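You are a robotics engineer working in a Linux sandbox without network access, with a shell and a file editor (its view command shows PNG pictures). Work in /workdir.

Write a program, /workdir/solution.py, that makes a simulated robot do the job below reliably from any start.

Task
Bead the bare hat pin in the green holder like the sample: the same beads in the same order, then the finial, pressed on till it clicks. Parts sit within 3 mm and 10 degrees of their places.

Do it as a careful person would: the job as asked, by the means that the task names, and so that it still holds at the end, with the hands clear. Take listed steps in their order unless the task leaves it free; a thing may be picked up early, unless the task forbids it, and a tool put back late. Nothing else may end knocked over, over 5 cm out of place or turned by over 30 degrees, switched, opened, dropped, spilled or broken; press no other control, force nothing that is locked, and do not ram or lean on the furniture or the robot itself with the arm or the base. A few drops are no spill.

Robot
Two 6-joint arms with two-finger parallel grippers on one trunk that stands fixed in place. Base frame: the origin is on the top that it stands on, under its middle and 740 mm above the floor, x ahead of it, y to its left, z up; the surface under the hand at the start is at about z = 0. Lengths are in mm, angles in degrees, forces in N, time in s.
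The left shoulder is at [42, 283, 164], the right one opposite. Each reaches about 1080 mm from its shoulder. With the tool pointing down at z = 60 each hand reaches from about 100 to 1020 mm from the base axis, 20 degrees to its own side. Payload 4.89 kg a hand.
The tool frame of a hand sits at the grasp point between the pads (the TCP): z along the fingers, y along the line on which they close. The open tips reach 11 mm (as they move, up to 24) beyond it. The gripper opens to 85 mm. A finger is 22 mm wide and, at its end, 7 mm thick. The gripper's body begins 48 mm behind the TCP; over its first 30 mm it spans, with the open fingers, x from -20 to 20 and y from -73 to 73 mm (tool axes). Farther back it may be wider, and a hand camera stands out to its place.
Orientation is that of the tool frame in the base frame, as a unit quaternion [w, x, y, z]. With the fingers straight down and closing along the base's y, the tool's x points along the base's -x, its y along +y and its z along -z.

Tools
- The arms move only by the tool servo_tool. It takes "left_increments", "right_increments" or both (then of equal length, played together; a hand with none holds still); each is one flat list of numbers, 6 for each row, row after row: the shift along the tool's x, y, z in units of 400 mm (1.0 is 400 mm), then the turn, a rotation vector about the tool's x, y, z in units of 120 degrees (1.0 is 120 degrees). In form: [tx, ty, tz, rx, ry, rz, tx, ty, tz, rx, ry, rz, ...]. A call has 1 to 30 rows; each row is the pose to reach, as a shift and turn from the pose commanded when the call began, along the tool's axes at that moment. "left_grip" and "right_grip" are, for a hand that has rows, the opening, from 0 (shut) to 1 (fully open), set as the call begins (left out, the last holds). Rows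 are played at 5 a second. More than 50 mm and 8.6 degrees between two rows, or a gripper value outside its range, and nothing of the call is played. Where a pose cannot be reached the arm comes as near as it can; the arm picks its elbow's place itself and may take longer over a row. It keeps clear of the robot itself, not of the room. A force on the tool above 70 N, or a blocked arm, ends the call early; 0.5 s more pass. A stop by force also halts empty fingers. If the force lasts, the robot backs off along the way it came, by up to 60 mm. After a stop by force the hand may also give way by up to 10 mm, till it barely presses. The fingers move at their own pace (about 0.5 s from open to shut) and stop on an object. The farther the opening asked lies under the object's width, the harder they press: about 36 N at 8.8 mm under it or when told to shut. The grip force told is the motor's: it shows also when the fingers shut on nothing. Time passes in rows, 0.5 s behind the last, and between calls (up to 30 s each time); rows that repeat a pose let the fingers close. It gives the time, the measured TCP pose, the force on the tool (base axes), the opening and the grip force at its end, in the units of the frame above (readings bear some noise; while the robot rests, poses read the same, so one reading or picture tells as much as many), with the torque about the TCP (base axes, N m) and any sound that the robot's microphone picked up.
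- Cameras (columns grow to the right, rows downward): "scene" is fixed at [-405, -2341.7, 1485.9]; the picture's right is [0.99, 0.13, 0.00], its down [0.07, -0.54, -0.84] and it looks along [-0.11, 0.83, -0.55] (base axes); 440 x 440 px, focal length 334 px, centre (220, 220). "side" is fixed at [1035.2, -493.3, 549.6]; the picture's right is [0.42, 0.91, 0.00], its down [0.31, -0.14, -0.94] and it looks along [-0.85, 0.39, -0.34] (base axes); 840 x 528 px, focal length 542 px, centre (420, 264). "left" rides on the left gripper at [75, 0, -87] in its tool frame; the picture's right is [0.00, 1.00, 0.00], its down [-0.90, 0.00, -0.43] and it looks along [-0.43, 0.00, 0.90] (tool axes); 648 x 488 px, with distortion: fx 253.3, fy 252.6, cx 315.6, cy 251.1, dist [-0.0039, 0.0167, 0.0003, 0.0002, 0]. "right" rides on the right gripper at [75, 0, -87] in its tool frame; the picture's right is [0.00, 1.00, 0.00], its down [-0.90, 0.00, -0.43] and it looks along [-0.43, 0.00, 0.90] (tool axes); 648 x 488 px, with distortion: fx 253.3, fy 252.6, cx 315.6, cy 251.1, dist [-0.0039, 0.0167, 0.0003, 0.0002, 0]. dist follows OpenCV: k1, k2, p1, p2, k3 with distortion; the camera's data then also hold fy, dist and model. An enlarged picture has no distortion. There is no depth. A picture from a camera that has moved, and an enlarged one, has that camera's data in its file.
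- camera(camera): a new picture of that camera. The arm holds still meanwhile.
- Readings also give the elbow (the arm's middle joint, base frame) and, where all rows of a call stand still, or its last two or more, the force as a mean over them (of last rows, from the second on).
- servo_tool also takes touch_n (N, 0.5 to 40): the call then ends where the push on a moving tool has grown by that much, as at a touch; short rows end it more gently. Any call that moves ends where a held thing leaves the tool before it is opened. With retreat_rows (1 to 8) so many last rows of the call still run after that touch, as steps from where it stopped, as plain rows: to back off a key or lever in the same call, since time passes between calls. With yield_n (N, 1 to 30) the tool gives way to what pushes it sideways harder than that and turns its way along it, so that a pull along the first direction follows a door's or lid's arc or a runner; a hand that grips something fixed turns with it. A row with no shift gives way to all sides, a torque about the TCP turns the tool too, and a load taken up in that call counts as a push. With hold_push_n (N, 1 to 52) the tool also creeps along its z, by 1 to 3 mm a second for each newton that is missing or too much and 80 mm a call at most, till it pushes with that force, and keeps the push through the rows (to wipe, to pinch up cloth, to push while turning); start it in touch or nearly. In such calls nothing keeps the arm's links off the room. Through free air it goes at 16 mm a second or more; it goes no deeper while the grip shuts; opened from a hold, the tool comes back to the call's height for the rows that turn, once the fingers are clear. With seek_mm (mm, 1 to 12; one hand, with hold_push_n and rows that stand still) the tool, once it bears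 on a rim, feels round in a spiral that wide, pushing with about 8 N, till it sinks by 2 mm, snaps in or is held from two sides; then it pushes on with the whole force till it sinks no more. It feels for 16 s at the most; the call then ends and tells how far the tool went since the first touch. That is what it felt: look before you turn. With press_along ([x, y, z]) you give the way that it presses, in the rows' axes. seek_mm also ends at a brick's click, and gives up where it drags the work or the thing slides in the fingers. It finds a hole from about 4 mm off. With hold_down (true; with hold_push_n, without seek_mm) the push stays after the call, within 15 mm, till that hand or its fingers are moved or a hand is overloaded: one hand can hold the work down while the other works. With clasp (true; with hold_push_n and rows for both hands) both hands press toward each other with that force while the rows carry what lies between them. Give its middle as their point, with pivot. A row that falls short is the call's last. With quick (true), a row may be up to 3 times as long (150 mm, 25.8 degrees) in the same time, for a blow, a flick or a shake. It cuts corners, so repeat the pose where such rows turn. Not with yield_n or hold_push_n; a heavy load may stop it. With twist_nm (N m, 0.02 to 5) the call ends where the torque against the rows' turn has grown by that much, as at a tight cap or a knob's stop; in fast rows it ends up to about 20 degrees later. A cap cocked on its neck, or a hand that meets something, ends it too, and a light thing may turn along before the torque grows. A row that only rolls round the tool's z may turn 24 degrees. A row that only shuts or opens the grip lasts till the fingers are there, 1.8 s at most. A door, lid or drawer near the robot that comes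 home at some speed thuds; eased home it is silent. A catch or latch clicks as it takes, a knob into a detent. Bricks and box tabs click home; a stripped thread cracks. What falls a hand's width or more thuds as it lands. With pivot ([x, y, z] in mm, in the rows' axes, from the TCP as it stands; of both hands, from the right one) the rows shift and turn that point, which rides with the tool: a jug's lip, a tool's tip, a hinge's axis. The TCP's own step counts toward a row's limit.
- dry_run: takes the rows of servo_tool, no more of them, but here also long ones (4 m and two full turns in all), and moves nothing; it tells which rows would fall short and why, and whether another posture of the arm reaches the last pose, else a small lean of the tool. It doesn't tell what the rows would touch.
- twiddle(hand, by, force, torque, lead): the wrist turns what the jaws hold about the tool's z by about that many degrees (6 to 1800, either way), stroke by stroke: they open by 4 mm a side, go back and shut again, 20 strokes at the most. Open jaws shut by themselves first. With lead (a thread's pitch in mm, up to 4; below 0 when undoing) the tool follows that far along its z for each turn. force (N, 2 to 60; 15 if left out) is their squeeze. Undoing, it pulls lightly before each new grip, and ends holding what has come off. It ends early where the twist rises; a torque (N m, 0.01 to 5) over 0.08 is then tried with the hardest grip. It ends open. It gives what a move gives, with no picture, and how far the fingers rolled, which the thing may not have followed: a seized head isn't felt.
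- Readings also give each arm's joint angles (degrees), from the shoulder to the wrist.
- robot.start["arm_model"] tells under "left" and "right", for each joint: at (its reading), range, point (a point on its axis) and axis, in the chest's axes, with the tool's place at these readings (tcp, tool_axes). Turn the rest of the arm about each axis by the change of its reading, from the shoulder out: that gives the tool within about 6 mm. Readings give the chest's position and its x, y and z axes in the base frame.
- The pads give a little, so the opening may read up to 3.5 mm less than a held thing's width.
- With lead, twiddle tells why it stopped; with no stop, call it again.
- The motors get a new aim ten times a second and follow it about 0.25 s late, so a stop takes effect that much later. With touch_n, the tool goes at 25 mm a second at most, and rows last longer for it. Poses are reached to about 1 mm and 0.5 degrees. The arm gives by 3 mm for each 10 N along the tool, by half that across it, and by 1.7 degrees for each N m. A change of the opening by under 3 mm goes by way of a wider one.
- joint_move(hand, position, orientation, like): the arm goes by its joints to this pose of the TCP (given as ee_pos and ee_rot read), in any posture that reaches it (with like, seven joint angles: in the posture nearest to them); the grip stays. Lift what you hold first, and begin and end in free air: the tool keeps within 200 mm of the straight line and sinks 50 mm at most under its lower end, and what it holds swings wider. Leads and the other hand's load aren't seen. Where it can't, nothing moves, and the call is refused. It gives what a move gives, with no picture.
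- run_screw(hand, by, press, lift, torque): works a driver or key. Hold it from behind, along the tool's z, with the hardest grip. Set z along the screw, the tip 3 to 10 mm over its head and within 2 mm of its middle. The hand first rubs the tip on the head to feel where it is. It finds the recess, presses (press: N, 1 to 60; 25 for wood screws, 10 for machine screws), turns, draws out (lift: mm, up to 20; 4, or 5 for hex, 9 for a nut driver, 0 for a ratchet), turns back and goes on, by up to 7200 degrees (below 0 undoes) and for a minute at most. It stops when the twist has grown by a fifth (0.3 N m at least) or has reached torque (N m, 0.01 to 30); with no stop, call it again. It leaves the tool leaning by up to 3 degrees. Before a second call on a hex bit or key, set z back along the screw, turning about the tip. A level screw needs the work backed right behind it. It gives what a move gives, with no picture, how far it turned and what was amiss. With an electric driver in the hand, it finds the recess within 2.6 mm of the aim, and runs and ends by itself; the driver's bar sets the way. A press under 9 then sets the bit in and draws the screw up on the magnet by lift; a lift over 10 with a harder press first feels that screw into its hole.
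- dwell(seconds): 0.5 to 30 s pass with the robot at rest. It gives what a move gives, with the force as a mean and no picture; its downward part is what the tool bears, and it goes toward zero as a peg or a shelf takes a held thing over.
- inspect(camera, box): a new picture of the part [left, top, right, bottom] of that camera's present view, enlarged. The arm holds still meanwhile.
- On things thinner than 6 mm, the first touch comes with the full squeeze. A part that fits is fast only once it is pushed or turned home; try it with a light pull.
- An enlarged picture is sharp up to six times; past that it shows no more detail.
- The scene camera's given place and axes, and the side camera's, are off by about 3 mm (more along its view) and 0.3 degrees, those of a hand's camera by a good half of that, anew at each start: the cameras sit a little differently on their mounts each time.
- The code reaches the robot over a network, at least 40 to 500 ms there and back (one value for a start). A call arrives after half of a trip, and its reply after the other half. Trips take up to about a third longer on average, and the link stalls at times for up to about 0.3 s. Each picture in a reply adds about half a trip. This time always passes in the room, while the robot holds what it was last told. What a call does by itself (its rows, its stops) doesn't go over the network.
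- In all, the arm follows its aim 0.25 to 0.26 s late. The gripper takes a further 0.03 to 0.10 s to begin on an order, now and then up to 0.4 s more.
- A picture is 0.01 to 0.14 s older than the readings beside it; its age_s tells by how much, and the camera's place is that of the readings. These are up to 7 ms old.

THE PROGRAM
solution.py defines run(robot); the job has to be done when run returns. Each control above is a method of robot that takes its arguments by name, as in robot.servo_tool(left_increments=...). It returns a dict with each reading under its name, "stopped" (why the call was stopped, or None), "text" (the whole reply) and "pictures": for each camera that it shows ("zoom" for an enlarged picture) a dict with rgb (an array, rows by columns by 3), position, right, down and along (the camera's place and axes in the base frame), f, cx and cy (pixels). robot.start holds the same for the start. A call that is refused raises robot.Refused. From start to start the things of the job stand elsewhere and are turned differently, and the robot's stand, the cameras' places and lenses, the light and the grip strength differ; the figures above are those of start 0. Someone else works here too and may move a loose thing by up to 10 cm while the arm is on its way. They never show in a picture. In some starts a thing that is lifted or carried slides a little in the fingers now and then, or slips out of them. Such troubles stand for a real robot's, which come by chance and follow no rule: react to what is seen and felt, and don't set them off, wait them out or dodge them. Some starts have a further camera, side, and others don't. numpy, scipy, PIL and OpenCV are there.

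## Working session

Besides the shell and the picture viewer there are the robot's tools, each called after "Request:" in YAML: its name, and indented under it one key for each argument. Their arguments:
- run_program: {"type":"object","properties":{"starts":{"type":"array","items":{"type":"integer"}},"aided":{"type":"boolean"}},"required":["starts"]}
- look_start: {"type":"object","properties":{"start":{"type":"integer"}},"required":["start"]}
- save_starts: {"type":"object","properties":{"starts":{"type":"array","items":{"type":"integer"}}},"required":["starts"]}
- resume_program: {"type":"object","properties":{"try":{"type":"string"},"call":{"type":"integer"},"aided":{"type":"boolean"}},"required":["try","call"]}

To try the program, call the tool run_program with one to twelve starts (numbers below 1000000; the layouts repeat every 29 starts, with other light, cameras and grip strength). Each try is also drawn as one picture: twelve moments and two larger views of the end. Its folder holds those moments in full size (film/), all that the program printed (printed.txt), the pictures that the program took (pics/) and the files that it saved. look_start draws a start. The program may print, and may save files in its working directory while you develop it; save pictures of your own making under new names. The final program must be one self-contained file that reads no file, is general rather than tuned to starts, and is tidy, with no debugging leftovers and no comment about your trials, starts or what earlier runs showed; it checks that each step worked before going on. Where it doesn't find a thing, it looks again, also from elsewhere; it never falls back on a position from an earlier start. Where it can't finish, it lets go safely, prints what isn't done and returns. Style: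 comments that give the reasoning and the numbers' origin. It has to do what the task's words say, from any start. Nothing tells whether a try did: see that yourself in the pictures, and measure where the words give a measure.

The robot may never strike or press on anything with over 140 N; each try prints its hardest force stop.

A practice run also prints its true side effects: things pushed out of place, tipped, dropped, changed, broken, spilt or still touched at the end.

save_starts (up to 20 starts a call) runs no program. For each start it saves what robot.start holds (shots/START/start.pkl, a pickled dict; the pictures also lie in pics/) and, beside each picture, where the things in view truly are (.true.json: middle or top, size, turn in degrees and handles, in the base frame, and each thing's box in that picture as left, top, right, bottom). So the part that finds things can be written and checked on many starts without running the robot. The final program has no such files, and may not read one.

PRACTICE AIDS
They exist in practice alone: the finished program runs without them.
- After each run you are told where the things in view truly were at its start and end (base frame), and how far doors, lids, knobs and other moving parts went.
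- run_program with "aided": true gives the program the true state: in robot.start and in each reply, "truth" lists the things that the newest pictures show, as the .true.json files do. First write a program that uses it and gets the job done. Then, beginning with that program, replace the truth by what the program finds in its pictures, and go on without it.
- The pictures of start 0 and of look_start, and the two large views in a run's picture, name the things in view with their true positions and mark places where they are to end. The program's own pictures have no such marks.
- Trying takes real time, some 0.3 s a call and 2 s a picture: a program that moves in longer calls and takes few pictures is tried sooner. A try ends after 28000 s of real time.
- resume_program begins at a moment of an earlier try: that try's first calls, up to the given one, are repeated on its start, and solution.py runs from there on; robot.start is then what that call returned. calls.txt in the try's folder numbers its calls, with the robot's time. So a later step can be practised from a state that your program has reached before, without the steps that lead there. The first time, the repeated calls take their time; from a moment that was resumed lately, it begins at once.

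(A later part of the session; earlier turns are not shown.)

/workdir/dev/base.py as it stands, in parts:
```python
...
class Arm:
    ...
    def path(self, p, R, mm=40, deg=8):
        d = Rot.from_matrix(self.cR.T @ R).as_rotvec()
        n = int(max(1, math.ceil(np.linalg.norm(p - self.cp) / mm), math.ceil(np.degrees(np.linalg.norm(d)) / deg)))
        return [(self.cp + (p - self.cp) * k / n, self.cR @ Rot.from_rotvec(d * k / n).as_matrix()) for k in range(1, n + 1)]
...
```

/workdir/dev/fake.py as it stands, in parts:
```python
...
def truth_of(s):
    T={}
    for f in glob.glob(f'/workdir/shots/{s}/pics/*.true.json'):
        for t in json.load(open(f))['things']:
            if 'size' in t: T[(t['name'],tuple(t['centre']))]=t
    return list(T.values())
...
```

```bash
cd /workdir && cat dev/p0_head.py dev/p1_arm.py
```

```text
"""Bead the bare hat pin like the sample, then press the finial on.

Lengths are in mm, angles in degrees, forces in N; places are in the base frame.
"""
import itertools
import math

import cv2
import numpy as np
from scipy import ndimage
from scipy.spatial.transform import Rotation

UP = np.array([0.0, 0.0, 1.0])
TOOL_DOWN = np.diag([-1.0, 1.0, -1.0])


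class Trouble(Exception):
    """A step did not work out; the message says which."""


def unit(v):
    v = np.asarray(v, float)
    return v / np.maximum(np.linalg.norm(v, axis=-1, keepdims=True), 1e-12)


def turn(axis, degrees):
    """Rotation matrix (or a stack of them, for an array of angles)."""
    return Rotation.from_rotvec(np.radians(degrees)[..., None] * unit(axis)).as_matrix()


def angle(a, b):
    return np.degrees(np.arccos(np.clip(np.sum(unit(a) * unit(b), -1), -1, 1)))


def turn_between(Ra, Rb):
    return np.degrees(Rotation.from_matrix(Ra.T @ Rb).as_rotvec())


def heading(azimuth, tilt=90.0):
    """Unit vector that leans from the vertical by tilt toward the azimuth."""
    a, t = np.broadcast_arrays(np.radians(azimuth), np.radians(tilt))
    return np.stack([np.sin(t) * np.cos(a), np.sin(t) * np.sin(a), np.cos(t)], -1)


def upright_to(axis):
    """The least rotation that takes the vertical to this axis."""
    side = np.cross(UP, axis)
    return turn(side if np.linalg.norm(side) > 1e-6 else [1, 0, 0], angle(UP, axis))


def tool_axes(yaw, lean=0.0):
    """Fingers down, then leaned toward the yaw; a positive lean puts the camera underneath."""
    return turn(UP, yaw) @ turn([0, -1, 0], lean) @ TOOL_DOWN


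# ---------------------------------------------------------------------------------------------
# The robot's shape and the room it moves in
# ---------------------------------------------------------------------------------------------

def fingertip(opening):
    """How far the tips reach past the TCP: they swing on 57 mm links, 11 mm open, 24 mm shut."""
    return 24.3 - 57.15 + math.sqrt(57.15 ** 2 - (opening / 2 - 5) ** 2)


def hand_balls(opening):
    """Balls (x, y, z, radius) in the tool frame that cover the hand, as measured in pictures
    of it. The fingers are true to size; the rest has about 5 mm of margin."""
    tip, y = fingertip(opening), opening / 2
    half = [(x, y + dy, tip - 0.2, 0.2) for x in (-10.8, 0, 10.8) for dy in (0.2, 6.8)]
    half += [(x, y + 3.5, tip - d, 3.5) for x in (-7.5, -2.5, 2.5, 7.5) for d in (3.5, 9, 16, 24)]
    half += [(x, y + 8.5, tip - d, 6) for x in (-4.5, 4.5) for d in (13, 22, 32)]
    half += [(x, y + dy, tip - 46, 13) for x in (-5, 5) for dy in (10, 21)]
    half += [(x, (y + 22 + 58) / 2, (tip - 46 - 72) / 2, 15) for x in (-6, 6)]
    half += [(0, 58, -74, 20), (0, 55, -92, 20), (0, 30, -72, 25), (0, 10, -72, 25), (0, 22, -95, 27)]
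    half += [(-41, 10, z, 18) for z in (-95, -115)]                      # box opposite the camera
    half += [(85, 7, -101, 23), (58, 0, -113, 15)]                       # camera and its bracket
    half = np.array(half, float)
    wrist = [(0, 0, z, 48) for z in (-135, -165, -195, -230, -260, -285)]
    return np.vstack([half, half * [1, -1, 1, 1], wrist])


class Box:
    """An upright box, turned by yaw."""

    def __init__(self, centre, yaw, size):
        self.centre, self.R = np.asarray(centre, float), turn(UP, yaw)
        self.half = np.asarray(size, float) / 2
        reach = np.abs(self.R) @ self.half
        self.low, self.high = self.centre - reach, self.centre + reach

    def distance(self, points):
        d = np.abs((points - self.centre) @ self.R) - self.half
        return np.linalg.norm(np.maximum(d, 0), axis=-1) + np.minimum(d.max(-1), 0)


class Rod:
    """All points within a radius of a line piece (a ball, if its ends are the same)."""

    def __init__(self, a, b, radius):
        self.a, self.along, self.radius = np.asarray(a, float), np.subtract(b, a), radius
        self.low, self.high = np.minimum(a, b) - radius, np.maximum(a, b) + radius

    def distance(self, points):
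        d = points - self.a
        t = np.clip(d @ self.along / max(self.along @ self.along, 1e-9), 0, 1)
        return np.linalg.norm(d - t[..., None] * self.along, axis=-1) - self.radius


class Drum:
    """An upright cylinder that stands on the table."""

    def __init__(self, xy, radius, height):
        self.xy, self.radius, self.height = np.asarray(xy[:2], float), radius, height
        self.low, self.high = np.r_[self.xy - radius, 0], np.r_[self.xy + radius, height]

    def distance(self, points):
        d = np.stack([np.linalg.norm(points[..., :2] - self.xy, axis=-1) - self.radius,
                      points[..., 2] - self.height], -1)
        return np.linalg.norm(np.maximum(d, 0), axis=-1) + np.minimum(d.max(-1), 0)


# The robot's own mast between the arms: foot, block, bracket and pole, measured in pictures.
MAST = [Drum((0, 0), 53, 42), Box((3, 0, 65), 0, (100, 72, 50)), Box((-18, 0, 100), 0, (198, 58, 22)),
        Rod((-11, 0, 110), (-130, 0, 800), 24), Rod((-130, 0, 800), (-100, 0, 1100), 60)]


def clearance(centres, radii, solids, cap=40.0):
    """Least gap (up to cap) between each set of balls [set, ball, xyz] and the solids."""
    radii = np.broadcast_to(radii, centres.shape[:2]).ravel()
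    points = centres.reshape(-1, 3)
    gap = np.full(len(points), cap)
    x, y, z = np.ascontiguousarray(points.T)
    pad = radii + cap
    for solid in solids:
        near = np.flatnonzero(z < solid.high[2] + pad)
        for k, v in ((1, y), (0, x)):
            near = near[(v[near] > solid.low[k] - pad[near]) & (v[near] < solid.high[k] + pad[near])]
        gap[near] = np.minimum(gap[near], solid.distance(points[near]) - radii[near])
    return gap.reshape(centres.shape[:2]).min(1)


class Chain:
    """Closed-form kinematics of one arm, elbow up. The left arm is the right one mirrored."""

    def __init__(self, start, side):
        model = start['arm_model'][side]
        point, axis, tcp = (np.array(model[k]) for k in ('point', 'axis', 'tcp'))
        self.flip = np.array([1.0, -1.0 if side == 'left' else 1.0, 1.0])
        self.base = (point[0] + start['chest position']) * self.flip
        self.upper = np.linalg.norm(np.cross(point[3] - point[1], axis[1]))
        self.fore = np.linalg.norm(np.cross(point[4] - point[3], axis[1]))
        self.offset = abs((point[5] - point[0]) @ axis[1])
        self.wrist = abs((point[6] - point[5]) @ axis[5])
        self.hand = abs((tcp - point[5]) @ axis[6])
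        # The third joint of the model is a dummy. Stay 6 degrees inside the ranges, and 20 from
        # the wrist's singular postures at 0 and 180.
        self.limits = np.delete(np.array(model['range']), 2, 0) + [6, -6]
        self.limits[4] = (20, 160)

    def _frames(self, q):
        t, a, b, c, d, e = np.radians(q).T[..., None]
        out = np.hstack([np.cos(t), np.sin(t), 0 * t])
        across = np.cross(UP, out)
        elbow = self.base + self.upper * (np.sin(a) * out + np.cos(a) * UP)
        wrist = elbow + self.fore * (np.sin(a + b) * out + np.cos(a + b) * UP)
        n = np.cos(c - a - b) * out + np.sin(c - a - b) * UP
        z = np.cos(d) * across + np.sin(d) * np.cross(across, n)
        x = -np.cos(e) * n - np.sin(e) * np.cross(z, n)
        p = wrist + self.offset * across + self.wrist * n + self.hand * z
        return p, np.stack([x, np.cross(z, x), z], -1), across, elbow, wrist, n

    def forward(self, q):
        p, R = self._frames(np.atleast_2d(q))[:2]
        return p * self.flip, R * np.outer(self.flip, self.flip)

    def inverse(self, p, R):
        """Joint angles for each pose, NaN where it is out of reach."""
        R = np.reshape(R, (-1, 3, 3)) * np.outer(self.flip, self.flip)
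        x, z = R[..., 0], R[..., 2]
        w = np.reshape(p, (-1, 3)) * self.flip - self.hand * z - self.base
        with np.errstate(invalid='ignore', divide='ignore'):
            t = np.arctan2(w[:, 1], w[:, 0]) - np.arcsin(self.offset / np.hypot(w[:, 0], w[:, 1]))
            out = np.stack([np.cos(t), np.sin(t), 0 * t], -1)
            across = np.cross(UP, out)
            n = unit(np.cross(z, across))
            w = w - self.wrist * n
            r, h = (w * out).sum(1), w[:, 2]
            b = np.arccos((r * r + h * h - self.upper ** 2 - self.fore ** 2) / (2 * self.upper * self.fore))
            a = np.arctan2(r, h) - np.arctan2(self.fore * np.sin(b), self.upper + self.fore * np.cos(b))
            c = a + b + np.arctan2(n[:, 2], (n * out).sum(1))
            d = np.arccos(np.clip((z * across).sum(1), -1, 1))
            e = np.arctan2(-(np.cross(z, n) * x).sum(1), -(n * x).sum(1))
            q = np.degrees(np.stack([t, a, b, c, d, e], -1))
            q[~((q >= self.limits[:, 0]) & (q <= self.limits[:, 1])).all(1)] = np.nan
        return q

    def links(self, q):
        """(from, to, radius) of the shoulder, upper arm, elbow, forearm and two wrist housings."""
        _, _, across, elbow, wrist, n = self._frames(np.atleast_2d(q))
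        base, side = self.base + 0 * elbow, self.offset * across
        pieces = [(base, base + 1.15 * side, 68), (base + side, elbow + side, 56),
                  (elbow, elbow + 1.15 * side, 66), (elbow, wrist, 48),
                  (wrist - 0.15 * side, wrist + side, 48),
                  (wrist + side - 20 * n, wrist + side + self.wrist * n, 48)]
        return [(a * self.flip, b * self.flip, radius) for a, b, radius in pieces]


# ---------------------------------------------------------------------------------------------
# Pictures
# ---------------------------------------------------------------------------------------------

# The hand camera in the tool frame, from the robot's data: its place, and right, down, along.
CAMERA_AT = np.array([75.0, 0.0, -87.0])
CAMERA_AXES = turn([0, -1, 0], 25.47) @ turn(UP, 90.0)


class View:
    """A picture and the pinhole camera that took it. Pixel centres are at whole numbers."""

    def __init__(self, position, axes, f, cx, cy, rgb=None):
        self.position, self.axes, self.f, self.rgb = position, axes, f, rgb
        self.middle = np.array([cx, cy], float)

    def project(self, points):
        d = (points - self.position) @ self.axes
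        return self.middle + self.f * d[..., :2] / np.maximum(d[..., 2:], 1e-3)

    def scale(self, point):
        """Pixels per mm at that point."""
        return self.f / ((point - self.position) @ self.axes[:, 2])

    def ray(self, pixels):
        d = (np.asarray(pixels, float) - self.middle) / self.f
        return unit(np.concatenate([d, np.ones_like(d[..., :1])], -1) @ self.axes.T)

    def at_height(self, pixels, z):
        d = self.ray(pixels)
        return self.position + d * (z - self.position[2]) / d[..., 2:]

    def inside(self, pixels, border=0):
        h, w = self.rgb.shape[:2]
        return ((pixels >= border) & (pixels <= (w - 1 - border, h - 1 - border))).all(-1)


# ---------------------------------------------------------------------------------------------
# One arm: its readings, its moves and its camera
# ---------------------------------------------------------------------------------------------

class Arm:
    ROW_MM, ROW_DEGREES, ROWS = 40.0, 8.0, 20    # under a call's 50 mm, 8.6 degrees and 30 rows

    def __init__(self, robot, side):
        self.robot, self.side = robot, side
        self.chain = Chain(robot.start, side)
        self.lens = robot.start['pictures'][side]
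        self.mount_shift, self.mount_turn = np.zeros(3), np.eye(3)   # camera's error, in its axes
        self.read(robot.start)
        self.aim = (self.p, self.R)
        self.opening = self.width

    def read(self, reply):
        side = self.side
        w, x, y, z = reply[side + '_ee_rot']
        self.p, self.R = np.array(reply[side + '_ee_pos']), Rotation.from_quat([x, y, z, w]).as_matrix()
        self.q = np.delete(reply[side + '_joint angles'], 2)
        self.width, self.force = reply[side + '_grip_width'], np.array(reply[side + '_force'])
        return reply

    def solids(self):
        """This arm as it stands, for the other one to keep clear of."""
        foot = self.chain.base * self.chain.flip
        return ([Rod(a[0], b[0], radius) for a, b, radius in self.chain.links(self.q)]
                + [Drum(foot, 80, 110), Rod(self.p - 280 * self.R[:, 2], self.p - 50 * self.R[:, 2], 60),
                   Rod(self.p - 80 * self.R[:, 2], self.p - 75 * self.R[:, 2], 110)])

    def gaps(self, q, opening, solids, load=None, pose=None):
        """Least gap to the table, the solids and the arm's own trunk at each posture; below 0
        where they meet or the posture is NaN. load is a held ball (x, y, z, radius)."""
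        q = np.atleast_2d(q)
        gap = np.full(len(q), -99.0)
        good = ~np.isnan(q).any(1)
        if not good.any():
            return gap
        p, R = self.chain.forward(q[good]) if pose is None else (pose[0][good], pose[1][good])
        balls = hand_balls(opening) if load is None else np.vstack([hand_balls(opening), load])
        hand = p[:, None] + balls[:, :3] @ R.transpose(0, 2, 1)
        links = self.chain.links(q[good])
        steps = [np.linspace(0, 1, n)[:, None] for n in (3, 9, 3, 10, 4, 4)]
        limbs = [a[:, None] + t * (b - a)[:, None] for (a, b, _), t in zip(links, steps)]
        centres = np.concatenate([hand] + limbs[1:], 1)
        radii = np.concatenate([balls[:, 3]] + [[r] * len(t) for (_, _, r), t in zip(links[1:], steps[1:])])
        least = np.minimum(clearance(centres, radii, solids), (centres[..., 2] - radii).min(1))
        # The hand and the wrist against the arm's own foot, shoulder and upper arm.
        far = np.concatenate([hand[:, ::3], hand[:, -6:]] + limbs[4:], 1)
        far_radii = np.r_[balls[::3, 3], balls[-6:, 3], radii[-8:]]
        least = np.minimum(least, clearance(far, far_radii, [Drum(self.chain.base * self.chain.flip, 80, 110)]))
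        for a, b, radius in links[:2]:
            d, along = far - a[:, None], (b - a)[:, None]
            t = np.clip((d * along).sum(-1) / (along * along).sum(-1), 0, 1)
            least = np.minimum(least, (np.linalg.norm(d - t[..., None] * along, axis=-1) - far_radii).min(1) - radius)
        gap[good] = least
        return gap

    def pose_gaps(self, p, R, opening, solids, load=None):
        p, R = np.reshape(p, (-1, 3)), np.reshape(R, (-1, 3, 3))
        R = np.broadcast_to(R, (len(p), 3, 3))
        return self.gaps(self.chain.inverse(p, R), opening, solids, load, (p, R))

    def play(self, poses, opening=None, **options):
        """Follow these poses. Ends early, at the measured pose, where the robot stops a call."""
        if opening is not None:
            self.opening = opening
            options[self.side + '_grip'] = float(np.clip(opening / 85.0, 0, 1))
        for first in range(0, len(poses), self.ROWS):
            part, (p0, R0) = poses[first:first + self.ROWS], self.aim
            rows = [np.r_[R0.T @ (p - p0) / 400, turn_between(R0, R) / 120] for p, R in part]
            options[self.side + '_increments'] = np.concatenate(rows).tolist()
            reply = self.read(self.robot.servo_tool(**options))
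            self.aim = part[-1]
            if reply['stopped']:
                self.aim = (self.p, self.R)
                break
        return reply

    def line(self, p, R=None, step=ROW_MM):
        p0, R0 = self.aim
        spin = np.zeros(3) if R is None else turn_between(R0, R)
        n = max(1, math.ceil(np.linalg.norm(p - p0) / step), math.ceil(np.linalg.norm(spin) / self.ROW_DEGREES))
        return [(p0 + (p - p0) * k / n, R0 @ Rotation.from_rotvec(np.radians(spin) * k / n).as_matrix())
                for k in range(1, n + 1)]

    def move(self, p, R=None, step=ROW_MM, rest=2, **options):
        """Straight to a pose; the rows that repeat it let the arm come to rest."""
        poses = self.line(p, R, step)
        return self.play(poses + poses[-1:] * rest, **options)

    def grip(self, opening, rest=4):
        return self.play([self.aim] * rest, opening)

    def sweep(self, postures, fine=1.0):
        """Postures along straight joint moves through the given ones, a row apart at most."""
        out = []
        for a, b in zip(postures, postures[1:]):
            p, R = self.chain.forward(np.linspace(a, b, 13))
            step = np.linalg.norm(np.diff(p, axis=0), axis=1).max() * 12
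            spin = Rotation.from_matrix(R[:-1].transpose(0, 2, 1) @ R[1:]).magnitude().max() * 12
            n = math.ceil(max(step / self.ROW_MM, np.degrees(spin) / self.ROW_DEGREES, 0.5) * fine)
            out.append(np.linspace(a, b, n + 1)[1:])
        return np.vstack(out)

    def route(self, goal, solids, load=None):
        """Postures from here to the goal posture that keep clear, or None: straight if that is
        free, else lifted at both ends, else by way of a third posture high up."""
        ends = np.array([self.q, goal])
        p, R = self.chain.forward(ends)
        opening = self.width
        at_ends = self.gaps(ends, opening, solids, load)

        def free(postures):
            if np.isnan(postures).any():
                return False
            q = self.sweep(postures, 3.0)
            # 18 mm of room on the way, as the arm cuts corners; less only close to the ends.
            off = np.linalg.norm(self.chain.forward(q)[0][:, None] - p, axis=-1)
            need = np.minimum((np.minimum(at_ends, 18) - 1.5 + 0.2 * off).min(1), 18)
            return (self.gaps(q, opening, solids, load) >= need).all()

        def raised(k, z, back):
            start = p[k] - back * R[k][:, 2]
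            rise = [start + UP * h for h in np.linspace(0, max(z - start[2], 0), 4)]
            return self.chain.inverse(rise, np.tile(R[k], (4, 1, 1)))

        if free(ends):
            return ends
        for back, z in itertools.product((0, 50), (130, 240, 310, 400)):
            way = np.vstack([ends[:1], raised(0, z, back), raised(1, z, back)[::-1], ends[1:]])
            if free(way):
                return way
        outs = []
        for k in (0, 1):
            lifts = (raised(k, z, back) for z in (400, 310, 240, 130) for back in (0, 50))
            outs.append(next((np.vstack([ends[k], way]) for way in lifts if free(np.vstack([ends[k], way]))),
                             ends[k:k + 1]))
        middle = (outs[0][-1] + outs[1][-1]) / 2
        for swing, shoulder, elbow in itertools.product((0, -25, -50, 25), (0, 20, -20), (80, 55)):
            via = [middle[0] + swing, shoulder, elbow, shoulder + elbow, 90, middle[5]]
            way = np.vstack([outs[0], via, outs[1][::-1]])
            if free(way):
                return way
        return None

    def travel(self, p, R, solids, load=None):
        """Go to a pose by a free way. False if there is none."""
        goal = self.chain.inverse(p, R)[0]
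        way = None if np.isnan(goal).any() else self.route(goal, solids, load)
        if way is None:
            return False
        poses = []
        for a, b in zip(way, way[1:]):
            if np.abs(a - b).max() > 0.01:
                poses += list(zip(*self.chain.forward(self.sweep([a, b]))))
        # The robot's aim is a little off the measured pose, so begin the rows where the aim is.
        reply = self.play([self.aim] + poses + [(p, R)] * 4)
        if reply['stopped'] or np.linalg.norm(self.p - p) > 5 or np.linalg.norm(turn_between(self.R, R)) > 2:
            self.aim = (self.p, self.R)
            raise Trouble(f"the {self.side} arm did not reach its pose ({reply['stopped'] or 'it fell short'})")
        return True

    def camera_at(self, p, R):
        axes = R @ CAMERA_AXES
        return View(p + R @ CAMERA_AT + axes @ self.mount_shift, axes @ self.mount_turn,
                    self.lens['f'], self.lens['cx'], self.lens['cy'])

    def enlarge(self, box):
        """An enlarged picture (it has no distortion), with the camera's mount error taken out."""
        picture = self.robot.inspect(camera=self.side, box=[int(round(v)) for v in box])['pictures']['zoom']
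        axes = Rotation.from_matrix(np.stack([picture[k] for k in ('right', 'down', 'along')], 1)).as_matrix()
        # The picture's own data tell the tool's pose at that moment, and to more places.
        self.R = axes @ CAMERA_AXES.T
        self.p = picture['position'] - self.R @ CAMERA_AT
        return View(picture['position'] + axes @ self.mount_shift, axes @ self.mount_turn,
                    picture['f'], picture['cx'] - 0.5, picture['cy'] - 0.5, np.asarray(picture['rgb'], np.uint8))

    def look(self, point, radius):
        """An enlarged picture of what lies within the radius of a point."""
        camera = self.camera_at(self.p, self.R)
        size = np.array(self.lens['rgb'].shape[1::-1], float)
        half = size / 2 * np.clip(2 * radius * camera.scale(point) / size[1], 1 / 6, 0.98)   # sharp up to 6 times
        middle = np.clip(camera.project(point), half, size - half)
        return self.enlarge(np.r_[middle - half, middle + half])
```

```bash
cd /workdir && cat dev/p2_vision.py
```

```text
# ---------------------------------------------------------------------------------------------
# Shapes, and fitting their edges to pictures
# ---------------------------------------------------------------------------------------------

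class Shape:
    """Short pieces of the edges of convex solids, each with the normals of its two faces.
    A piece shows as outline where one face looks at the camera, as a crease where both do."""

    def __init__(self, pieces):
        table = np.array(pieces, float)
        self.point, self.along, self.face_a, self.face_b = (table[:, k:k + 3] for k in (0, 3, 6, 9))
        self.crease, self.rim = table[:, 12] > 0, table[:, 12] > 1

    def seen(self, centre, R, view):
        """Indices, pixels, unit normals in the picture and lengths (mm) of the pieces in sight."""
        sight = (view.position - centre) @ R - self.point
        a, b = (sight * self.face_a).sum(1), (sight * self.face_b).sum(1)
        grazing = 0.12 * np.linalg.norm(sight[0])     # faces seen at under 7 degrees show no edge
        k = np.flatnonzero((a * b < 0) | (self.crease & (a > grazing) & (b > grazing)))
        pixels = view.project(centre + self.point[k] @ R.T)
        along = view.project(centre + (self.point[k] + self.along[k]) @ R.T) - pixels
        return k, pixels, unit(along[:, ::-1] * [1, -1]), np.linalg.norm(along, axis=1) / view.scale(centre)


def solid_edges(rings, step):
    """Edge pieces of the convex solid spanned by rings of corners [ring, corner, xyz]."""
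    rings = np.asarray(rings, float)
    ahead = np.roll(rings, -1, 1)
    faces = unit(np.cross(ahead[1:] - rings[:-1], rings[1:] - ahead[:-1]))
    cap = np.broadcast_to(UP, (1,) + rings.shape[1:])
    bands = np.concatenate([-cap, faces, cap])
    pieces = []
    for group in ((rings, ahead, bands[:-1], bands[1:]), (rings[:-1], rings[1:], faces, np.roll(faces, 1, 1))):
        for a, b, face_a, face_b in zip(*(g.reshape(-1, 3) for g in group)):
            n = math.ceil(np.linalg.norm(b - a) / step)
            crease = face_a @ face_b < math.cos(math.radians(25))
            pieces += [[*(a + (b - a) * (k + 0.5) / n), *((b - a) / n), *face_a, *face_b, crease] for k in range(n)]
    return pieces


def turned_edges(profile, sides=24, step=1.5, phase=0.0):
    """A solid of revolution, or a regular prism, from its (radius, height) profile."""
    corners = heading(phase + np.arange(sides) * 360.0 / sides)
    return solid_edges([r * corners + z * UP for r, z in profile], step)


def box_edges(size, centre, step):
    corners = np.array([(-1, -1, 0), (1, -1, 0), (1, 1, 0), (-1, 1, 0)]) * size / 2 + centre
    return solid_edges([corners - size[2] / 2 * UP, corners + size[2] / 2 * UP], step)


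def rim_edges(radius, z):
    """The rim of a hole in the end face at this height."""
    out, face = heading(np.arange(16) * 22.5), np.sign(z) * UP
    return [[*(radius * o + z * UP), *(np.cross(UP, o) * radius * math.pi / 8), *face, *face, 2] for o in out]


def aimed(view, point, radius, scale):
    """The part of a picture about a point, as if taken straight at it with scale pixels per mm."""
    along = unit(point - view.position)
    right = unit(np.cross(view.axes[:, 1], along))
    half = round(radius * scale)
    patch = View(view.position, np.stack([right, np.cross(along, right), along], 1),
                 scale * np.linalg.norm(point - view.position), half, half)
    grid = np.stack(np.meshgrid(*[np.arange(2 * half + 1)] * 2), -1)
    source = view.project(view.position + patch.ray(grid)).astype(np.float32)
    shrink = view.scale(point) / scale
    rgb = view.rgb.astype(np.float32)
    if shrink > 1.2:
        rgb = cv2.GaussianBlur(rgb, (0, 0), 0.4 * shrink)
    patch.rgb = cv2.remap(rgb, source, None, cv2.INTER_CUBIC, borderMode=cv2.BORDER_REPLICATE).clip(0, 255)
    return patch


def sample_at(image, pixels):
    flat = np.ascontiguousarray(pixels, np.float32).reshape(len(pixels), -1, 2)
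    values = cv2.remap(image, flat, None, cv2.INTER_LINEAR, borderMode=cv2.BORDER_REPLICATE)
    return values.reshape(pixels.shape[:-1] + image.shape[2:])


def strength(slope, brightness):
    """0 to 1 for an edge of so many grey levels per pixel: one half at a slope of 2.5 % of the
    brightness. It saturates, so that the finial's faint outline counts beside its highlights."""
    square = (slope / (0.025 * (brightness + 25))) ** 2
    return square / (1 + square)


def edge_maps(view, bins=12):
    """Edge strength for each of the directions that an edge's normal may have."""
    image = cv2.GaussianBlur(view.rgb.astype(np.float32), (0, 0), 0.9)
    gx, gy = (cv2.Sobel(image, cv2.CV_32F, k, 1 - k, scale=1 / 8) for k in (1, 0))
    xx, xy, yy = (cv2.GaussianBlur((a * b).mean(2), (0, 0), 0.8) for a, b in ((gx, gx), (gx, gy), (gy, gy)))
    brightness = image.mean(2)
    maps = []
    for t in np.arange(bins) * math.pi / bins:
        across = xx * math.cos(t) ** 2 + 2 * xy * math.cos(t) * math.sin(t) + yy * math.sin(t) ** 2
        slope = np.sqrt(np.maximum(across, 0)) - np.sqrt(np.maximum(xx + yy - across, 0))
        maps.append(strength(np.maximum(slope, 0), brightness))
    return np.array(maps, np.float32)


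def normal_bin(normals, bins=12):
    return np.round(np.arctan2(normals[..., 1], normals[..., 0]) * bins / math.pi).astype(int) % bins


def find_edges(view, pixels, normals, reach):
    """Along each normal, the offset (pixels) of the likeliest edge within reach, and its strength."""
    n = math.ceil(2 * reach) + 2
    steps = np.arange(-n - 2, n + 3) / 2
    beside = normals[:, ::-1] * [1, -1]
    line = pixels[:, None] + steps[:, None] * normals[:, None]
    image = view.rgb.astype(np.float32, copy=False)
    profile = sum(sample_at(image, line + s * beside[:, None]) for s in (-1.5, -0.5, 0.5, 1.5)) / 4
    slope = np.sqrt((ndimage.gaussian_filter1d(profile, 1.4, 1, order=1, mode='nearest') ** 2).mean(2)) * 2
    before, here, after = slope[:, 1:-3], slope[:, 2:-2], slope[:, 3:-1]
    power = strength(here, profile[:, 2:-2].mean(2)) * ((here >= before) & (here > after))
    best = (power * (1 + here / (here.max(1, keepdims=True) + 1e-6))
            * np.exp(-0.5 * (steps[2:-2] / (0.6 * reach)) ** 2)).argmax(1)
    a, b, c, power = (v[np.arange(len(best)), best] for v in (before, here, after, power))
    offset = steps[2:-2][best] + 0.25 * np.clip((a - c) / np.minimum(a - 2 * b + c, -1e-6), -1, 1)
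    return offset, power * view.inside(pixels, 3)


def refine(scene, spread, reaches):
    """Move a model onto the edges in the pictures, searching less far (mm) at each round.
    scene(x) lists (shape, centre, R, view); x starts at 0, give or take its spread."""
    spread = np.asarray(spread, float)
    x = np.zeros(len(spread))
    for reach in reaches:
        now = scene(x)
        nudged = [scene(x + d) for d in np.diag(spread * 1e-3)]
        rows, misses, weights = [], [], []
        for i, (shape, centre, R, view) in enumerate(now):
            k, pixels, normals, lengths = shape.seen(centre, R, view)
            scale = view.scale(centre)
            offset, power = find_edges(view, pixels, normals, max(reach * scale, 1.0))
            moved = [v.project(c + s.point[k] @ M.T) for s, c, M, v in (other[i] for other in nudged)]
            rows.append(((np.array(moved) - pixels) * normals).sum(-1).T * 1e3 / scale)
            misses.append(offset / scale)
            weights.append(power * lengths * np.where(shape.rim[k], 3.0, 1.0))
        J, miss, weight = np.vstack(rows), np.concatenate(misses), np.concatenate(weights)
        step = np.zeros(len(x))
        for width in (1.0, 0.5, 0.35, 0.35):     # stray edges lose their say, round by round
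            w = weight / (1 + ((miss - J @ step) / (width * reach)) ** 2) ** 2 / (0.3 + reach) ** 2
            step = np.linalg.solve((J.T * w) @ J + np.eye(len(x)), (J.T * w) @ miss - x / spread)
        x = x + step * spread
    return x


def edge_support(shape, centre, R, view, reach):
    """For each piece in sight: its index, its length and how well an edge bears it out (0 to 1)."""
    k, pixels, normals, lengths = shape.seen(centre, R, view)
    reach = max(reach * view.scale(centre), 1.0)
    offset, power = find_edges(view, pixels, normals, reach)
    return k, lengths, power * np.exp(-0.5 * (offset / reach) ** 2)


def moved_pose(centre, R, x):
    """A pose shifted by x[:3] (mm) and turned by x[3:6] (degrees), along the base's axes."""
    return centre + x[:3], Rotation.from_rotvec(np.radians(x[3:6])).as_matrix() @ R


def shift_windows(maps, span):
    """Edge maps arranged so that [bin, row, column] gives all shifts up to span about a pixel."""
    padded = np.pad(maps, ((0, 0), (span, span), (span, span)))
    return np.lib.stride_tricks.sliding_window_view(padded, (2 * span + 1,) * 2, (1, 2))


def shift_scores(shape, centre, R, view, windows, zoom=1.0):
    """Length of edge (mm) that the picture bears out, for each shift of the model across it.
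    Each piece pays 0.25 to begin with, so that a pose gains nothing by merely having more edges."""
    k, pixels, normals, lengths = shape.seen(centre, R, view)
    lengths = lengths * np.where(shape.rim[k], 2.0, 1.0) * view.inside(pixels)
    column, row = np.clip(np.round(pixels * zoom).astype(int), 0, np.array(windows.shape[2:0:-1]) - 1).T
    return np.tensordot(lengths.astype(np.float32), windows[normal_bin(normals), row, column], 1) - 0.25 * lengths.sum()


def best_shift(shape, centre, R, view, span):
    """The shift in pixels (span mm at most) that puts a model best onto the picture's edges."""
    span = math.ceil(span * view.scale(centre))
    maps = ndimage.gaussian_filter(edge_maps(view), (0, 1, 1))
    scores = shift_scores(shape, centre, R, view, shift_windows(maps, span))
    return np.array(np.unravel_index(scores.argmax(), scores.shape))[::-1] - span


def remounted(view, x):
    """The view with its camera shifted by x[:3] (mm) and turned by x[3:6] (degrees) in its own axes."""
    spin = Rotation.from_rotvec(np.radians(x[3:6])).as_matrix()
    return View(view.position + view.axes @ x[:3], view.axes @ spin, view.f, *view.middle, view.rgb)
```

```bash
cd /workdir && cat dev/e3.py dev/u.py dev/fake.py dev/ev_cal.py; cat /tmp/t.py
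```

```text
import pickle, time
class Rec:
    def __init__(self, robot):
        self.r, self.start, self.n, self.truth, self.Refused = robot, robot.start, 0, {}, robot.Refused
        self.note(robot.start)
    def note(self, rep):
        for t in rep.get('truth', []):
            if 'size' in t: self.truth[(t['name'], tuple(t['centre']))] = t
    def __getattr__(self, k):
        def f(**kw):
            rep = getattr(self.r, k)(**kw); self.n += 1; self.note(rep); return rep
        return f

def view_pose(arm, point, directions, distances, solids, blockers):
    grid = [(d * r, yaw, lean) for d in directions for r in distances for yaw in range(-180, 180, 20) for lean in (-25, 0, 20, 40)]
    eye = point + np.array([g[0] for g in grid])
    R = tool_axes(np.array([g[1] for g in grid], float), np.array([g[2] for g in grid], float))
    d = np.einsum('ni,nij->nj', point - eye, R @ CAMERA_AXES)
    ok = (d[:, 2] > 0) & (np.abs(d[:, 0]) < 0.45 * d[:, 2]) & (d[:, 1] > -0.62 * d[:, 2]) & (d[:, 1] < 0.0)
    eye, R = eye[ok], R[ok]
    p = eye - R @ CAMERA_AT
    sight = point + np.linspace(0.06, 1, 30)[:, None] * (eye - point)[:, None]
    ok = clearance(sight, 0, blockers) > 8
    q = arm.chain.inverse(p, R)
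    ok &= arm.gaps(q, arm.width, solids) > 20
    if not ok.any(): return None
    cost = np.where(ok, np.abs(q - arm.q).max(1) + 0.5 * np.linalg.norm(eye - point, axis=1), np.inf)
    k = np.argmin(cost)
    return p[k], R[k]

def run(robot):
    robot = Rec(robot)
    arms = {s: Arm(robot, s) for s in ('left', 'right')}
    other = {'left': arms['right'], 'right': arms['left']}
    log = []
    room = {'unknown': [Box((350, -300, 120), 0, (900, 1600, 240))]}
    def solids(arm): return MAST + sum(room.values(), []) + other[arm.side].solids()
    def park(arm):
        p, R = arm.chain.forward([-100, -5, 50, 45, 90, 0])
        if np.linalg.norm(arm.p - p[0]) > 5: arm.travel(p[0], R[0], solids(arm)) or print('no park')
    def snap(tag, arm, P, r):
        v = arm.look(np.asarray(P, float), r); log.append(dict(tag=tag, n=robot.n, side=arm.side, cam=(v.position, v.axes, v.f, *v.middle), P=P))
    room['unknown'] = [Box((450, 0, 120), 0, (560, 440, 240)), Box((550, 0, 120), 0, (460, 1600, 240))]
    arm = arms['right']; park(arms['left'])
    for x, y, ys in ((450, -190, (-320, 30)), (165, -190, (-320, 30)), (165, 70, (190, -180)), (450, 70, (190, -180))):
        R = tool_axes(0.); p = np.array([x, y, 440.]) - R @ CAMERA_AT
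        if arm.travel(p, R, solids(arm)):
            for ty in ys: snap('survey', arm, (x + 10, ty, 0), 200)
            if y > 0 and x < 200: robot.camera(camera='right')
        else: print('not surveyed', x, y)
    T = list(robot.truth.values())
    pin = np.array([t for t in T if t['name'] == 'bare hat pin'][0]['centre']); S = [t for t in T if t['name'] == 'sample hat pin'][0]
    sc = np.array(S['centre']); back = heading(S['yaw'] + 90)
    tall = {'pin': [Rod(pin * [1, 1, 0], pin + [0, 0, -25], 10), Rod(pin, pin + [0, 0, 87], 2)],
            'sample': [Box(sc * [1, 1, 0] + [0, 0, 20], S['yaw'], (110, 60, 40)), Box(sc + 26 * back, S['yaw'], (80, 4, 230)), Rod(sc, sc + [0, 0, 80], 11)]}
    room = dict(tall); room['low'] = [Box((300, 0, 15), 0, (900, 1600, 30))]; room['props'] = [Box((600, -900, 150), 0, (400, 900, 300))]
    arm = arms['right']
    def view(tag, P, dirs, dists, r, blockers):
        t0 = time.process_time()
        pose = view_pose(arm, P, dirs, dists, solids(arm), blockers + MAST + other[arm.side].solids())
        if pose is None: print('no view', tag); return False
        if not arm.travel(*pose, solids(arm)): print('no way', tag); return False
        snap(tag, arm, P, r); return True
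    for az in (180, 240, 300, 120):
        view('pin', pin + [0, 0, 0], heading(np.array([az - 15., az, az + 15]), 35.), (260, 300, 340), 90, tall['sample'])
    view('tip', pin + [0, 0, 87], heading(np.arange(120., 270, 20), 40.), (160, 180, 200), 20, tall['sample'])
    view('tip', pin + [0, 0, 87], heading(np.arange(270., 330, 20), 40.), (160, 180, 200), 20, tall['sample'])
    view('sample', sc + [0, 0, 30], heading(S['yaw'] - 90 + np.arange(-30., 31, 15), 55.), (240, 280, 320), 75, tall['pin'])
    left = []
    for side in ('right', 'left'):
        arm = arms[side]
        things = [t for t in T if ('bead' in t['name'] and 'board' not in t['name'] and t['name'].split()[0] not in ('red', 'blue', 'orange')) or 'finial' in t['name']] if side == 'right' else left
        if things: park(other[side])
        for t in things:
            P = np.array(t['centre']); bl = sum(tall.values(), [])
            if not view(t['name'], P, np.vstack([heading(np.arange(0., 360, 45), k) for k in (8., 20., 35.)]), (220, 280, 340), 20, bl):
                left.append(t) if side == 'right' else None; continue
            for k in range(2 if t['tilt'] or 'finial' in t['name'] or 'white' in t['name'] else 1):
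                d = unit(arm.camera_at(arm.p, arm.R).position - P); az = np.degrees(np.arctan2(d[1], d[0]))
                view(t['name'], P, heading(az + np.arange(80., 150, 20), 48.), (200, 260, 320), 20, bl) or view(t['name'], P, heading(az - np.arange(60., 180, 20), 45.), (200, 260, 320, 400), 20, bl)
    pickle.dump(dict(log=log, truth=list(robot.truth.values())), open('log.pkl', 'wb'))
import pickle,numpy as np,cv2,sys,glob,json
sys.path.insert(0,'/workdir'); sys.path.insert(0,'/workdir/dev')
from mont import mont
np.set_printoptions(precision=2,suppress=True,linewidth=170)
def ld(f): return pickle.load(open(f,'rb'))
def ray(p,u,v):
    d=p['along']+p['right']*(u-p['cx'])/p['f']+p['down']*(v-p['cy'])/p.get('fy',p['f']); return d/np.linalg.norm(d)
def hit(p,u,v,n,P):
    d=ray(p,u,v);n=np.array(n,float); return p['position']+d*((np.array(P)-p['position'])@n)/(d@n)
def load_run(d,View):
    L=ld(d+'/log.pkl')
    F=sorted(glob.glob(d+'/pics/*_zoom.png')); assert len(F)==len(L['log']),(len(F),len(L['log']))
    for e,f in zip(L['log'],F):
        e['view']=View(*e['cam'],cv2.imread(f)[...,::-1].copy())
    return L
def bgr(v): return np.ascontiguousarray(v.rgb[...,::-1])

def crop(v,P,r=18,n=180,img=None):
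    c=v.project(np.asarray(P,float)); k=v.scale(np.asarray(P,float))*r/(n/2)
    return cv2.warpAffine(bgr(v) if img is None else img,np.array([[k,0,c[0]-n/2*k],[0,k,c[1]-n/2*k]]),(n,n),flags=cv2.WARP_INVERSE_MAP|cv2.INTER_LINEAR)
from u import *
import lib
from lib import Rotation
def truth_of(s):
    T={}
    for f in glob.glob(f'/workdir/shots/{s}/pics/*.true.json'):
        for t in json.load(open(f))['things']:
            if 'size' in t: T[(t['name'],tuple(t['centre']))]=t
    return list(T.values())
class Fake:
    class Refused(Exception): pass
    def __init__(self,s,truth=None):
        self.start=ld(f'/workdir/shots/{s}/start.pkl'); self.start['truth']=truth or truth_of(s)
        self.ch={k:lib.Chain(self.start,k) for k in('left','right')}
        self.pose={k:(np.array(self.start[k+'_ee_pos']),lib.TOOL_DOWN) for k in self.ch}
        self.w={k:85. for k in self.ch}; self.rows=0; self.calls=0; self.pics=0
    def rep(self):
        r=dict(stopped=None,text='')
        for k,(p,R) in self.pose.items():
            x,y,z,w=Rotation.from_matrix(R).as_quat()
            q=self.ch[k].inverse(p,R)[0]; assert not np.isnan(q).any(),(k,p)
            r.update({k+'_ee_pos':list(p),k+'_ee_rot':[w,x,y,z],k+'_joint angles':list(np.insert(q,2,0)),k+'_grip_width':self.w[k],k+'_force':[0,0,0]})
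        return r
    def servo_tool(self,**kw):
        self.calls+=1
        for k in self.ch:
            if k+'_increments' in kw:
                rows=np.reshape(kw[k+'_increments'],(-1,6)); p0,R0=self.pose[k]; self.rows+=len(rows); assert len(rows)<=30
                for r in rows:
                    p,R=p0+R0@r[:3]*400,R0@Rotation.from_rotvec(np.radians(r[3:]*120)).as_matrix()
                    assert np.linalg.norm(p-self.pose[k][0])<=50 and np.linalg.norm(lib.turn_between(R,self.pose[k][1]))<=8.6
                    self.pose[k]=(p,R)
            if k+'_grip' in kw: self.w[k]=kw[k+'_grip']*85
        return self.rep()
    def inspect(self,camera,box):
        self.pics+=1
        p,R=self.pose[camera]; A=R@lib.CAMERA_AXES; s=648/(box[2]-box[0])
        return dict(pictures=dict(zoom=dict(position=p+R@lib.CAMERA_AT,right=A[:,0],down=A[:,1],along=A[:,2],f=253.3*s,cx=(315.6-box[0])*s,cy=(251.1-box[1])*s,rgb=np.zeros((488,648,3),np.uint8))))
    def camera(self,camera): return {}
from u import *
from lib import *
def draw(shape,centre,R,v,img=None,z=1,reach=0.3):
    img=cv2.resize(bgr(v).astype(np.uint8),None,fx=z,fy=z,interpolation=cv2.INTER_CUBIC) if img is None else img
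    k,px,n,l=shape.seen(centre,R,v); _,_,s=edge_support(shape,centre,R,v,reach)
    for p,ss in zip(px,s):
        cv2.circle(img,tuple(int(round(t*16)) for t in (p+.5)*z-.5),12,(0,int(255*ss),int(255*(1-ss))),-1,cv2.LINE_AA,4)
    return img
import sys; sys.path.insert(0,'/workdir/dev')
from ev_cal import *
from scipy.optimize import least_squares
import time
names='postr posttop bevel stopr stopz1 stoptop pinr cone tipr tipz washr washy washz px py pz'.split()
def pinshape(p):
    e=turned_edges([(p[0],8),(p[0],p[1]-p[2]),(p[0]-p[2],p[1])],24,80)
    e+=turned_edges([(4,p[1]),(p[3],p[4]),(p[3],p[5])],24,100)
    for z0,z1 in zip(np.linspace(p[5],p[9]-p[7],40),np.linspace(p[5],p[9]-p[7],40)[1:]): e+=[q[:12]+[0] for q in turned_edges([(p[6],z0),(p[6],z1)],16,100) if abs(q[5])>1e-6]
    e+=[q for q in turned_edges([(p[6],p[9]-p[7]),(p[8],p[9])],16,100) if q[2]>p[9]-p[7]+.01]
    for s in(-1,1): e+=[[q[0],q[1]+s*p[11]]+q[2:] for q in turned_edges([(p[10],8),(p[10],p[12])],24,100) if q[2]>p[12]-.01]
    return Shape(e)
P0=np.array([10,80,1,7,85.5,88.5,1.45,2.4,0.55,186.5,7.5,32.5,9.5])
def fullshape(p):
    e=turned_edges([(p[0],8),(p[0],p[1]-p[2]),(p[0]-p[2],p[1])],24,4)
    e+=turned_edges([(4,p[1]),(p[3],p[4]),(p[3],p[5])],24,100)+turned_edges([(p[6],p[5]),(p[6],p[9]-p[7]),(p[8],p[9])],16,2.6)
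    for s in(-1,1): e+=[[q[0],q[1]+s*p[11]]+q[2:] for q in turned_edges([(p[10],8),(p[10],p[12])],24,100) if q[2]>p[12]-.01]
    return Shape(e)
data=[]
sh=fullshape(P0); I=np.eye(3); sp=np.array([2,2,2,.2,.2,.2,3,3,1])
for d in sorted(glob.glob('runs/00[78]_start*')):
    L=load_run(d,View)
    c=np.array([t for t in L['truth'] if t['name'].startswith('bare')][0]['centre'])*[1,1,0.]
    V=[e['view'] for e in L['log'] if e['tag'] in('pin','tip')]
    for v in V: v.rgb=v.rgb.astype('f4')
    pts=[c+[0,0,85 if v.scale(c+85*UP)<4 and i<len(V)-2 else 186] for i,v in enumerate(V)]
    tgt=[v.project(P)+best_shift(sh,c,I,v,7) for v,P in zip(V,pts)]
    x0=least_squares(lambda x:np.r_[np.concatenate([(remounted(v,x).project(P+x[6:])-t)/v.scale(P)/.4 for v,P,t in zip(V,pts,tgt)]),x/sp],np.zeros(9),loss='soft_l1').x
    x=x0+refine(lambda x:[(sh,c+(x0+x)[6:9],I,remounted(v,x0+x)) for v in V],sp,(1.2,1,.7,.5,.3,.3))
    sup=[edge_support(sh,c+x[6:],I,remounted(v,x),0.25) for v in V]
    print(d[5:],x,np.array([(l*s).sum()/l.sum() for k,l,s in sup]))
    data.append([d,c,V,x])
for it in range(3):
    cache={}
    def shp(y):
        k=tuple(y)
        if k not in cache: cache[k]=fullshape(P0+y)
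        return cache[k]
    def scene(y):
        s=shp(y[:13]); return [(s,c+(x+y[13+9*i:22+9*i])[6:]*[1,1,0],I,remounted(v,x+y[13+9*i:22+9*i])) for i,(d,c,V,x) in enumerate(data[3:9]) for v in V]
    y=refine(scene,np.r_[[.3]*13,np.tile(sp*.5,6)],(1,.5,.3) if it==0 else (.4,))
    P0=P0+y[:13]; print(dict(zip(names,P0.round(2).tolist())))
    for i in range(6): data[3+i][3]=data[3+i][3]+y[13+9*i:22+9*i]
sh=fullshape(P0)
for d,c,V,x in data[3:9]: print(d[5:],x)
d,c,V,x=data[4]
mont([draw(sh,c+x[6:]*[1,1,0],I,aimed(remounted(V[k],x),c+z*UP,r,200/r),reach=.15) for k,z,r in((0,85,16),(2,85,16),(4,184,6),(5,184,6))],'/tmp/m.png',4)
```

```bash
cd /workdir && cat tools_truth.py mont.py; python3 - <<'E'
import sys; sys.path.insert(0,'dev')
from u import *
from fake import truth_of
for t in truth_of(0): print(t)
print()
for s in range(29):
    T=truth_of(s)
    print(s, ' | '.join(f"{t['name'].split()[0][:5]} {t['centre'][0]:.0f},{t['centre'][1]:.0f},{t['centre'][2]:.0f}" + (f" t{t['tilt']:.0f}" if t.get('tilt') else '') for t in sorted(T,key=lambda t:t['name']) if t['name'].split()[0] in ('gold','teal','white','pink','purple','silver','bare','sample','finial')))
E
```

```text
import json,glob,pickle,sys
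for s in range(29):
    T={}
    for f in glob.glob(f'shots/{s}/pics/*.true.json'):
        for t in json.load(open(f))['things']:
            T[(t['name'],str(t.get('centre')))]=t
    d=pickle.load(open(f'shots/{s}/start.pkl','rb'))
    print('START',s,'side' in d['pictures'],d['left_ee_pos'],d['right_ee_pos'])
    for k,t in sorted(T.items()):
        if 'size' not in t: print('    ??',t); continue
        print('   ',t['name'],[int(v) for v in t['centre']],int(t['yaw']),t['tilt'] or '', '' if ('bead' in t['name'] or 'pin' in t['name']) else t['size'])
import sys,cv2,numpy as np
def mont(files,out,cols=2,w=None):
    ims=[cv2.imread(f) if isinstance(f,str) else f for f in files]
    if w: ims=[cv2.resize(i,(w,int(i.shape[0]*w/i.shape[1])),interpolation=cv2.INTER_AREA if i.shape[1]>w else cv2.INTER_CUBIC) for i in ims]
    H=max(i.shape[0] for i in ims);W=max(i.shape[1] for i in ims)
    rows=(len(ims)+cols-1)//cols
    M=np.zeros((rows*H,cols*W,3),np.uint8)
    for k,i in enumerate(ims):
        M[k//cols*H:k//cols*H+i.shape[0],k%cols*W:k%cols*W+i.shape[1]]=i
    cv2.imwrite(out,M)
if __name__=='__main__':
    mont(sys.argv[4:],sys.argv[1],int(sys.argv[2]),int(sys.argv[3]) or None)
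{'name': 'gold wheel bead', 'centre': [244.0, -116.0, 5.0], 'size': [18.0, 18.0, 10.0], 'yaw': 151.0, 'tilt': 0, 'foot_top_z': [0.0, 10.0]}
{'name': 'teal barrel bead', 'centre': [252.0, -316.0, 20.0], 'size': [17.0, 17.0, 20.0], 'yaw': -137.0, 'tilt': 0, 'foot_top_z': [10.0, 30.0]}
{'name': 'white round bead', 'centre': [249.0, 234.0, 9.0], 'size': [20.0, 20.0, 18.0], 'yaw': -53.0, 'tilt': 0, 'foot_top_z': [0.0, 18.0]}
{'name': 'purple faceted bead', 'centre': [53.0, 132.0, 7.0], 'size': [22.0, 19.0, 14.0], 'yaw': -167.0, 'tilt': 0, 'foot_top_z': [0.0, 14.0]}
{'name': 'gold wheel bead', 'centre': [293.0, -436.0, 15.0], 'size': [18.0, 18.0, 10.0], 'yaw': 110.0, 'tilt': 0, 'foot_top_z': [10.0, 20.0]}
{'name': 'pin finial', 'centre': [202.0, -152.0, 13.0], 'size': [17.0, 17.0, 26.0], 'yaw': 103.0, 'tilt': 0, 'foot_top_z': [0.0, 26.0]}
{'name': 'bare hat pin', 'centre': [300.0, -110.0, 100.0], 'size': [14.0, 14.0, 175.0], 'yaw': -90.0, 'tilt': 0, 'foot_top_z': [12.0, 187.0], 'box': [18, -14, 44, 3]}
{'name': 'sample hat pin', 'centre': [416.0, -68.0, 115.0], 'size': [110.0, 60.0, 230.0], 'yaw': -69.0, 'tilt': 0, 'foot_top_z': [0.0, 230.0], 'box': [-22, 70, 184, 146]}
{'name': 'red round bead', 'centre': [350.0, -360.0, 19.0], 'size': [20.0, 20.0, 18.0], 'yaw': -66.0, 'tilt': 0, 'foot_top_z': [10.0, 28.0]}

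0 bare 300,-110,100 | gold 244,-116,5 | gold 293,-436,15 | purpl 53,132,7 | sampl 416,-68,115 | teal 252,-316,20 | white 249,234,9
1 bare 250,-60,100 | gold 132,16,5 | gold 365,-167,5 | pink 152,-91,8 | purpl 369,191,7 | sampl 369,-35,115 | teal 272,-102,18 | white 167,-48,9
2 bare 350,-60,100 | gold 399,-72,5 | gold 454,-46,5 | pink 237,-291,8 t90 | purpl 203,-83,7 | sampl 510,-201,115 | teal 410,6,10 | white 341,-131,10 t71
3 bare 250,-60,100 | gold 142,-40,5 | gold 321,35,5 | pink 337,-349,8 t90 | purpl 112,200,18 | sampl 419,-199,115 | teal 331,-129,10 | white 347,270,9
4 bare 350,-60,100 | gold 458,-58,5 | gold 418,-55,5 | pink 253,-176,8 | purpl 271,-66,7 | sampl 468,-158,115 | teal 345,-19,18 | white 440,63,9
5 bare 350,-60,100 | gold 389,-122,5 | pink 437,29,8 | purpl 423,83,7 | sampl 506,-90,115 | teal 411,-71,10 | white 188,-133,9
6 gold 347,20,5 | gold 396,-123,5 | pink 98,-205,8 | purpl 69,-123,7 | sampl 463,-50,115 | teal 73,-12,10 | white 251,13,19
7 bare 350,-10,100 | gold 428,-164,9 t52 | pink 263,23,8 | purpl 391,64,7 | sampl 535,-93,115 | teal 224,73,10 | white 236,-48,9
8 bare 250,-10,100 | gold 381,-32,5 | pink 162,19,8 | purpl 228,71,7 t180 | sampl 407,-164,115 | teal 116,-129,10 | white 433,62,9
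9 bare 300,-60,100 | gold 243,-9,5 | pink 360,-100,8 | purpl 254,189,7 | sampl 415,-223,115 | teal 295,-104,18 | white 380,90,19
10 bare 300,-110,100 | gold 129,-136,5 | gold 400,-241,5 | pink 262,50,8 | purpl 264,-21,7 | sampl 523,-176,115 | teal 387,-121,8 t90 | white 375,-140,9
11 bare 300,-110,100 | gold 400,-53,5 | gold 254,-36,5 | pink 433,-371,18 | sampl 514,-114,115 | teal 362,-131,10 | white 226,-143,9
12 bare 350,-60,100 | gold 159,179,5 | gold 314,-11,9 t43 | pink 455,-89,8 | purpl 221,-33,7 | sampl 542,-85,115 | teal 260,-48,10 | white 196,-107,9
13 bare 250,-10,100 | gold 374,217,5 | gold 331,-218,5 | pink 244,-108,8 | purpl 249,184,17 | sampl 441,-66,115 | teal 383,115,10 | white 157,76,9
14 bare 350,-60,100 | gold 376,204,15 | gold 286,-105,5 | pink 360,-142,8 | purpl 313,250,7 | sampl 575,-98,115 | teal 451,-139,10 | white 224,94,9
15 bare 200,-10,100 | gold 135,-5,5 | gold 293,-13,5 | pink 343,11,8 | purpl 16,205,7 | sampl 380,-89,115 | teal 95,15,10 | white 297,76,9
16 bare 350,-60,100 | gold 467,182,5 | pink 446,42,8 | purpl 458,-28,7 | sampl 501,-153,115 | white 275,-95,9 t180
17 bare 350,-60,100 | gold 431,-42,5 | gold 450,-346,9 t55 | pink 273,-69,8 | purpl 455,56,7 | sampl 547,-65,115 | teal 226,-106,10 | white 454,-92,9
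18 bare 200,-60,100 | gold 219,-367,5 | pink 40,-140,8 | sampl 288,-37,115 | teal 254,-169,20 | white 184,270,9
19 bare 350,-60,100 | gold 508,27,5 | purpl 504,-87,7 | sampl 580,-71,115
20 bare 350,-60,100 | gold 419,-428,5 | pink 516,-144,8 | sampl 502,-35,115 | teal 210,-276,10 | white 399,115,9
21 bare 300,-110,100 | gold 431,-24,5 | gold 122,-282,5 | pink 183,-167,8 | purpl 339,78,17 | sampl 465,-216,115 | teal 255,-182,10 | white 121,-63,9
22 gold 220,77,15 | gold 71,-117,5 | pink 393,-241,8 | purpl 269,-28,7 | sampl 466,-98,115 | teal 185,-250,8 t90 | white 334,-34,9
23 bare 350,-110,100 | gold 385,92,5 | gold 208,-74,5 | pink 338,-36,8 | purpl 567,105,7 | sampl 455,-83,115 | teal 377,-190,10 | white 210,-190,9
24 bare 350,-60,100 | gold 425,-97,5 | gold 270,-166,15 | pink 218,-4,8 | purpl 411,-140,7 t180 | sampl 518,-42,115 | teal 401,13,10 | white 275,-29,10 t105
25 bare 350,-60,100 | gold 459,10,5 | gold 237,-352,5 | pink 248,-138,8 | purpl 195,196,7 | sampl 542,-119,115 | teal 469,-213,10 | white 449,-80,9
26 bare 300,-110,100 | gold 357,-70,5 | gold 272,-31,5 | pink 286,-439,8 | purpl 357,-188,7 | sampl 453,-206,115 | teal 219,-102,10 | white 476,-114,9
27 gold 374,0,5 | sampl 402,-121,115
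28 bare 350,-60,100 | gold 152,17,5 | gold 477,-200,5 | pink 325,-6,12 t37 | purpl 274,-66,7 | sampl 515,-82,115 | teal 256,-109,10 | white 425,-102,9
```

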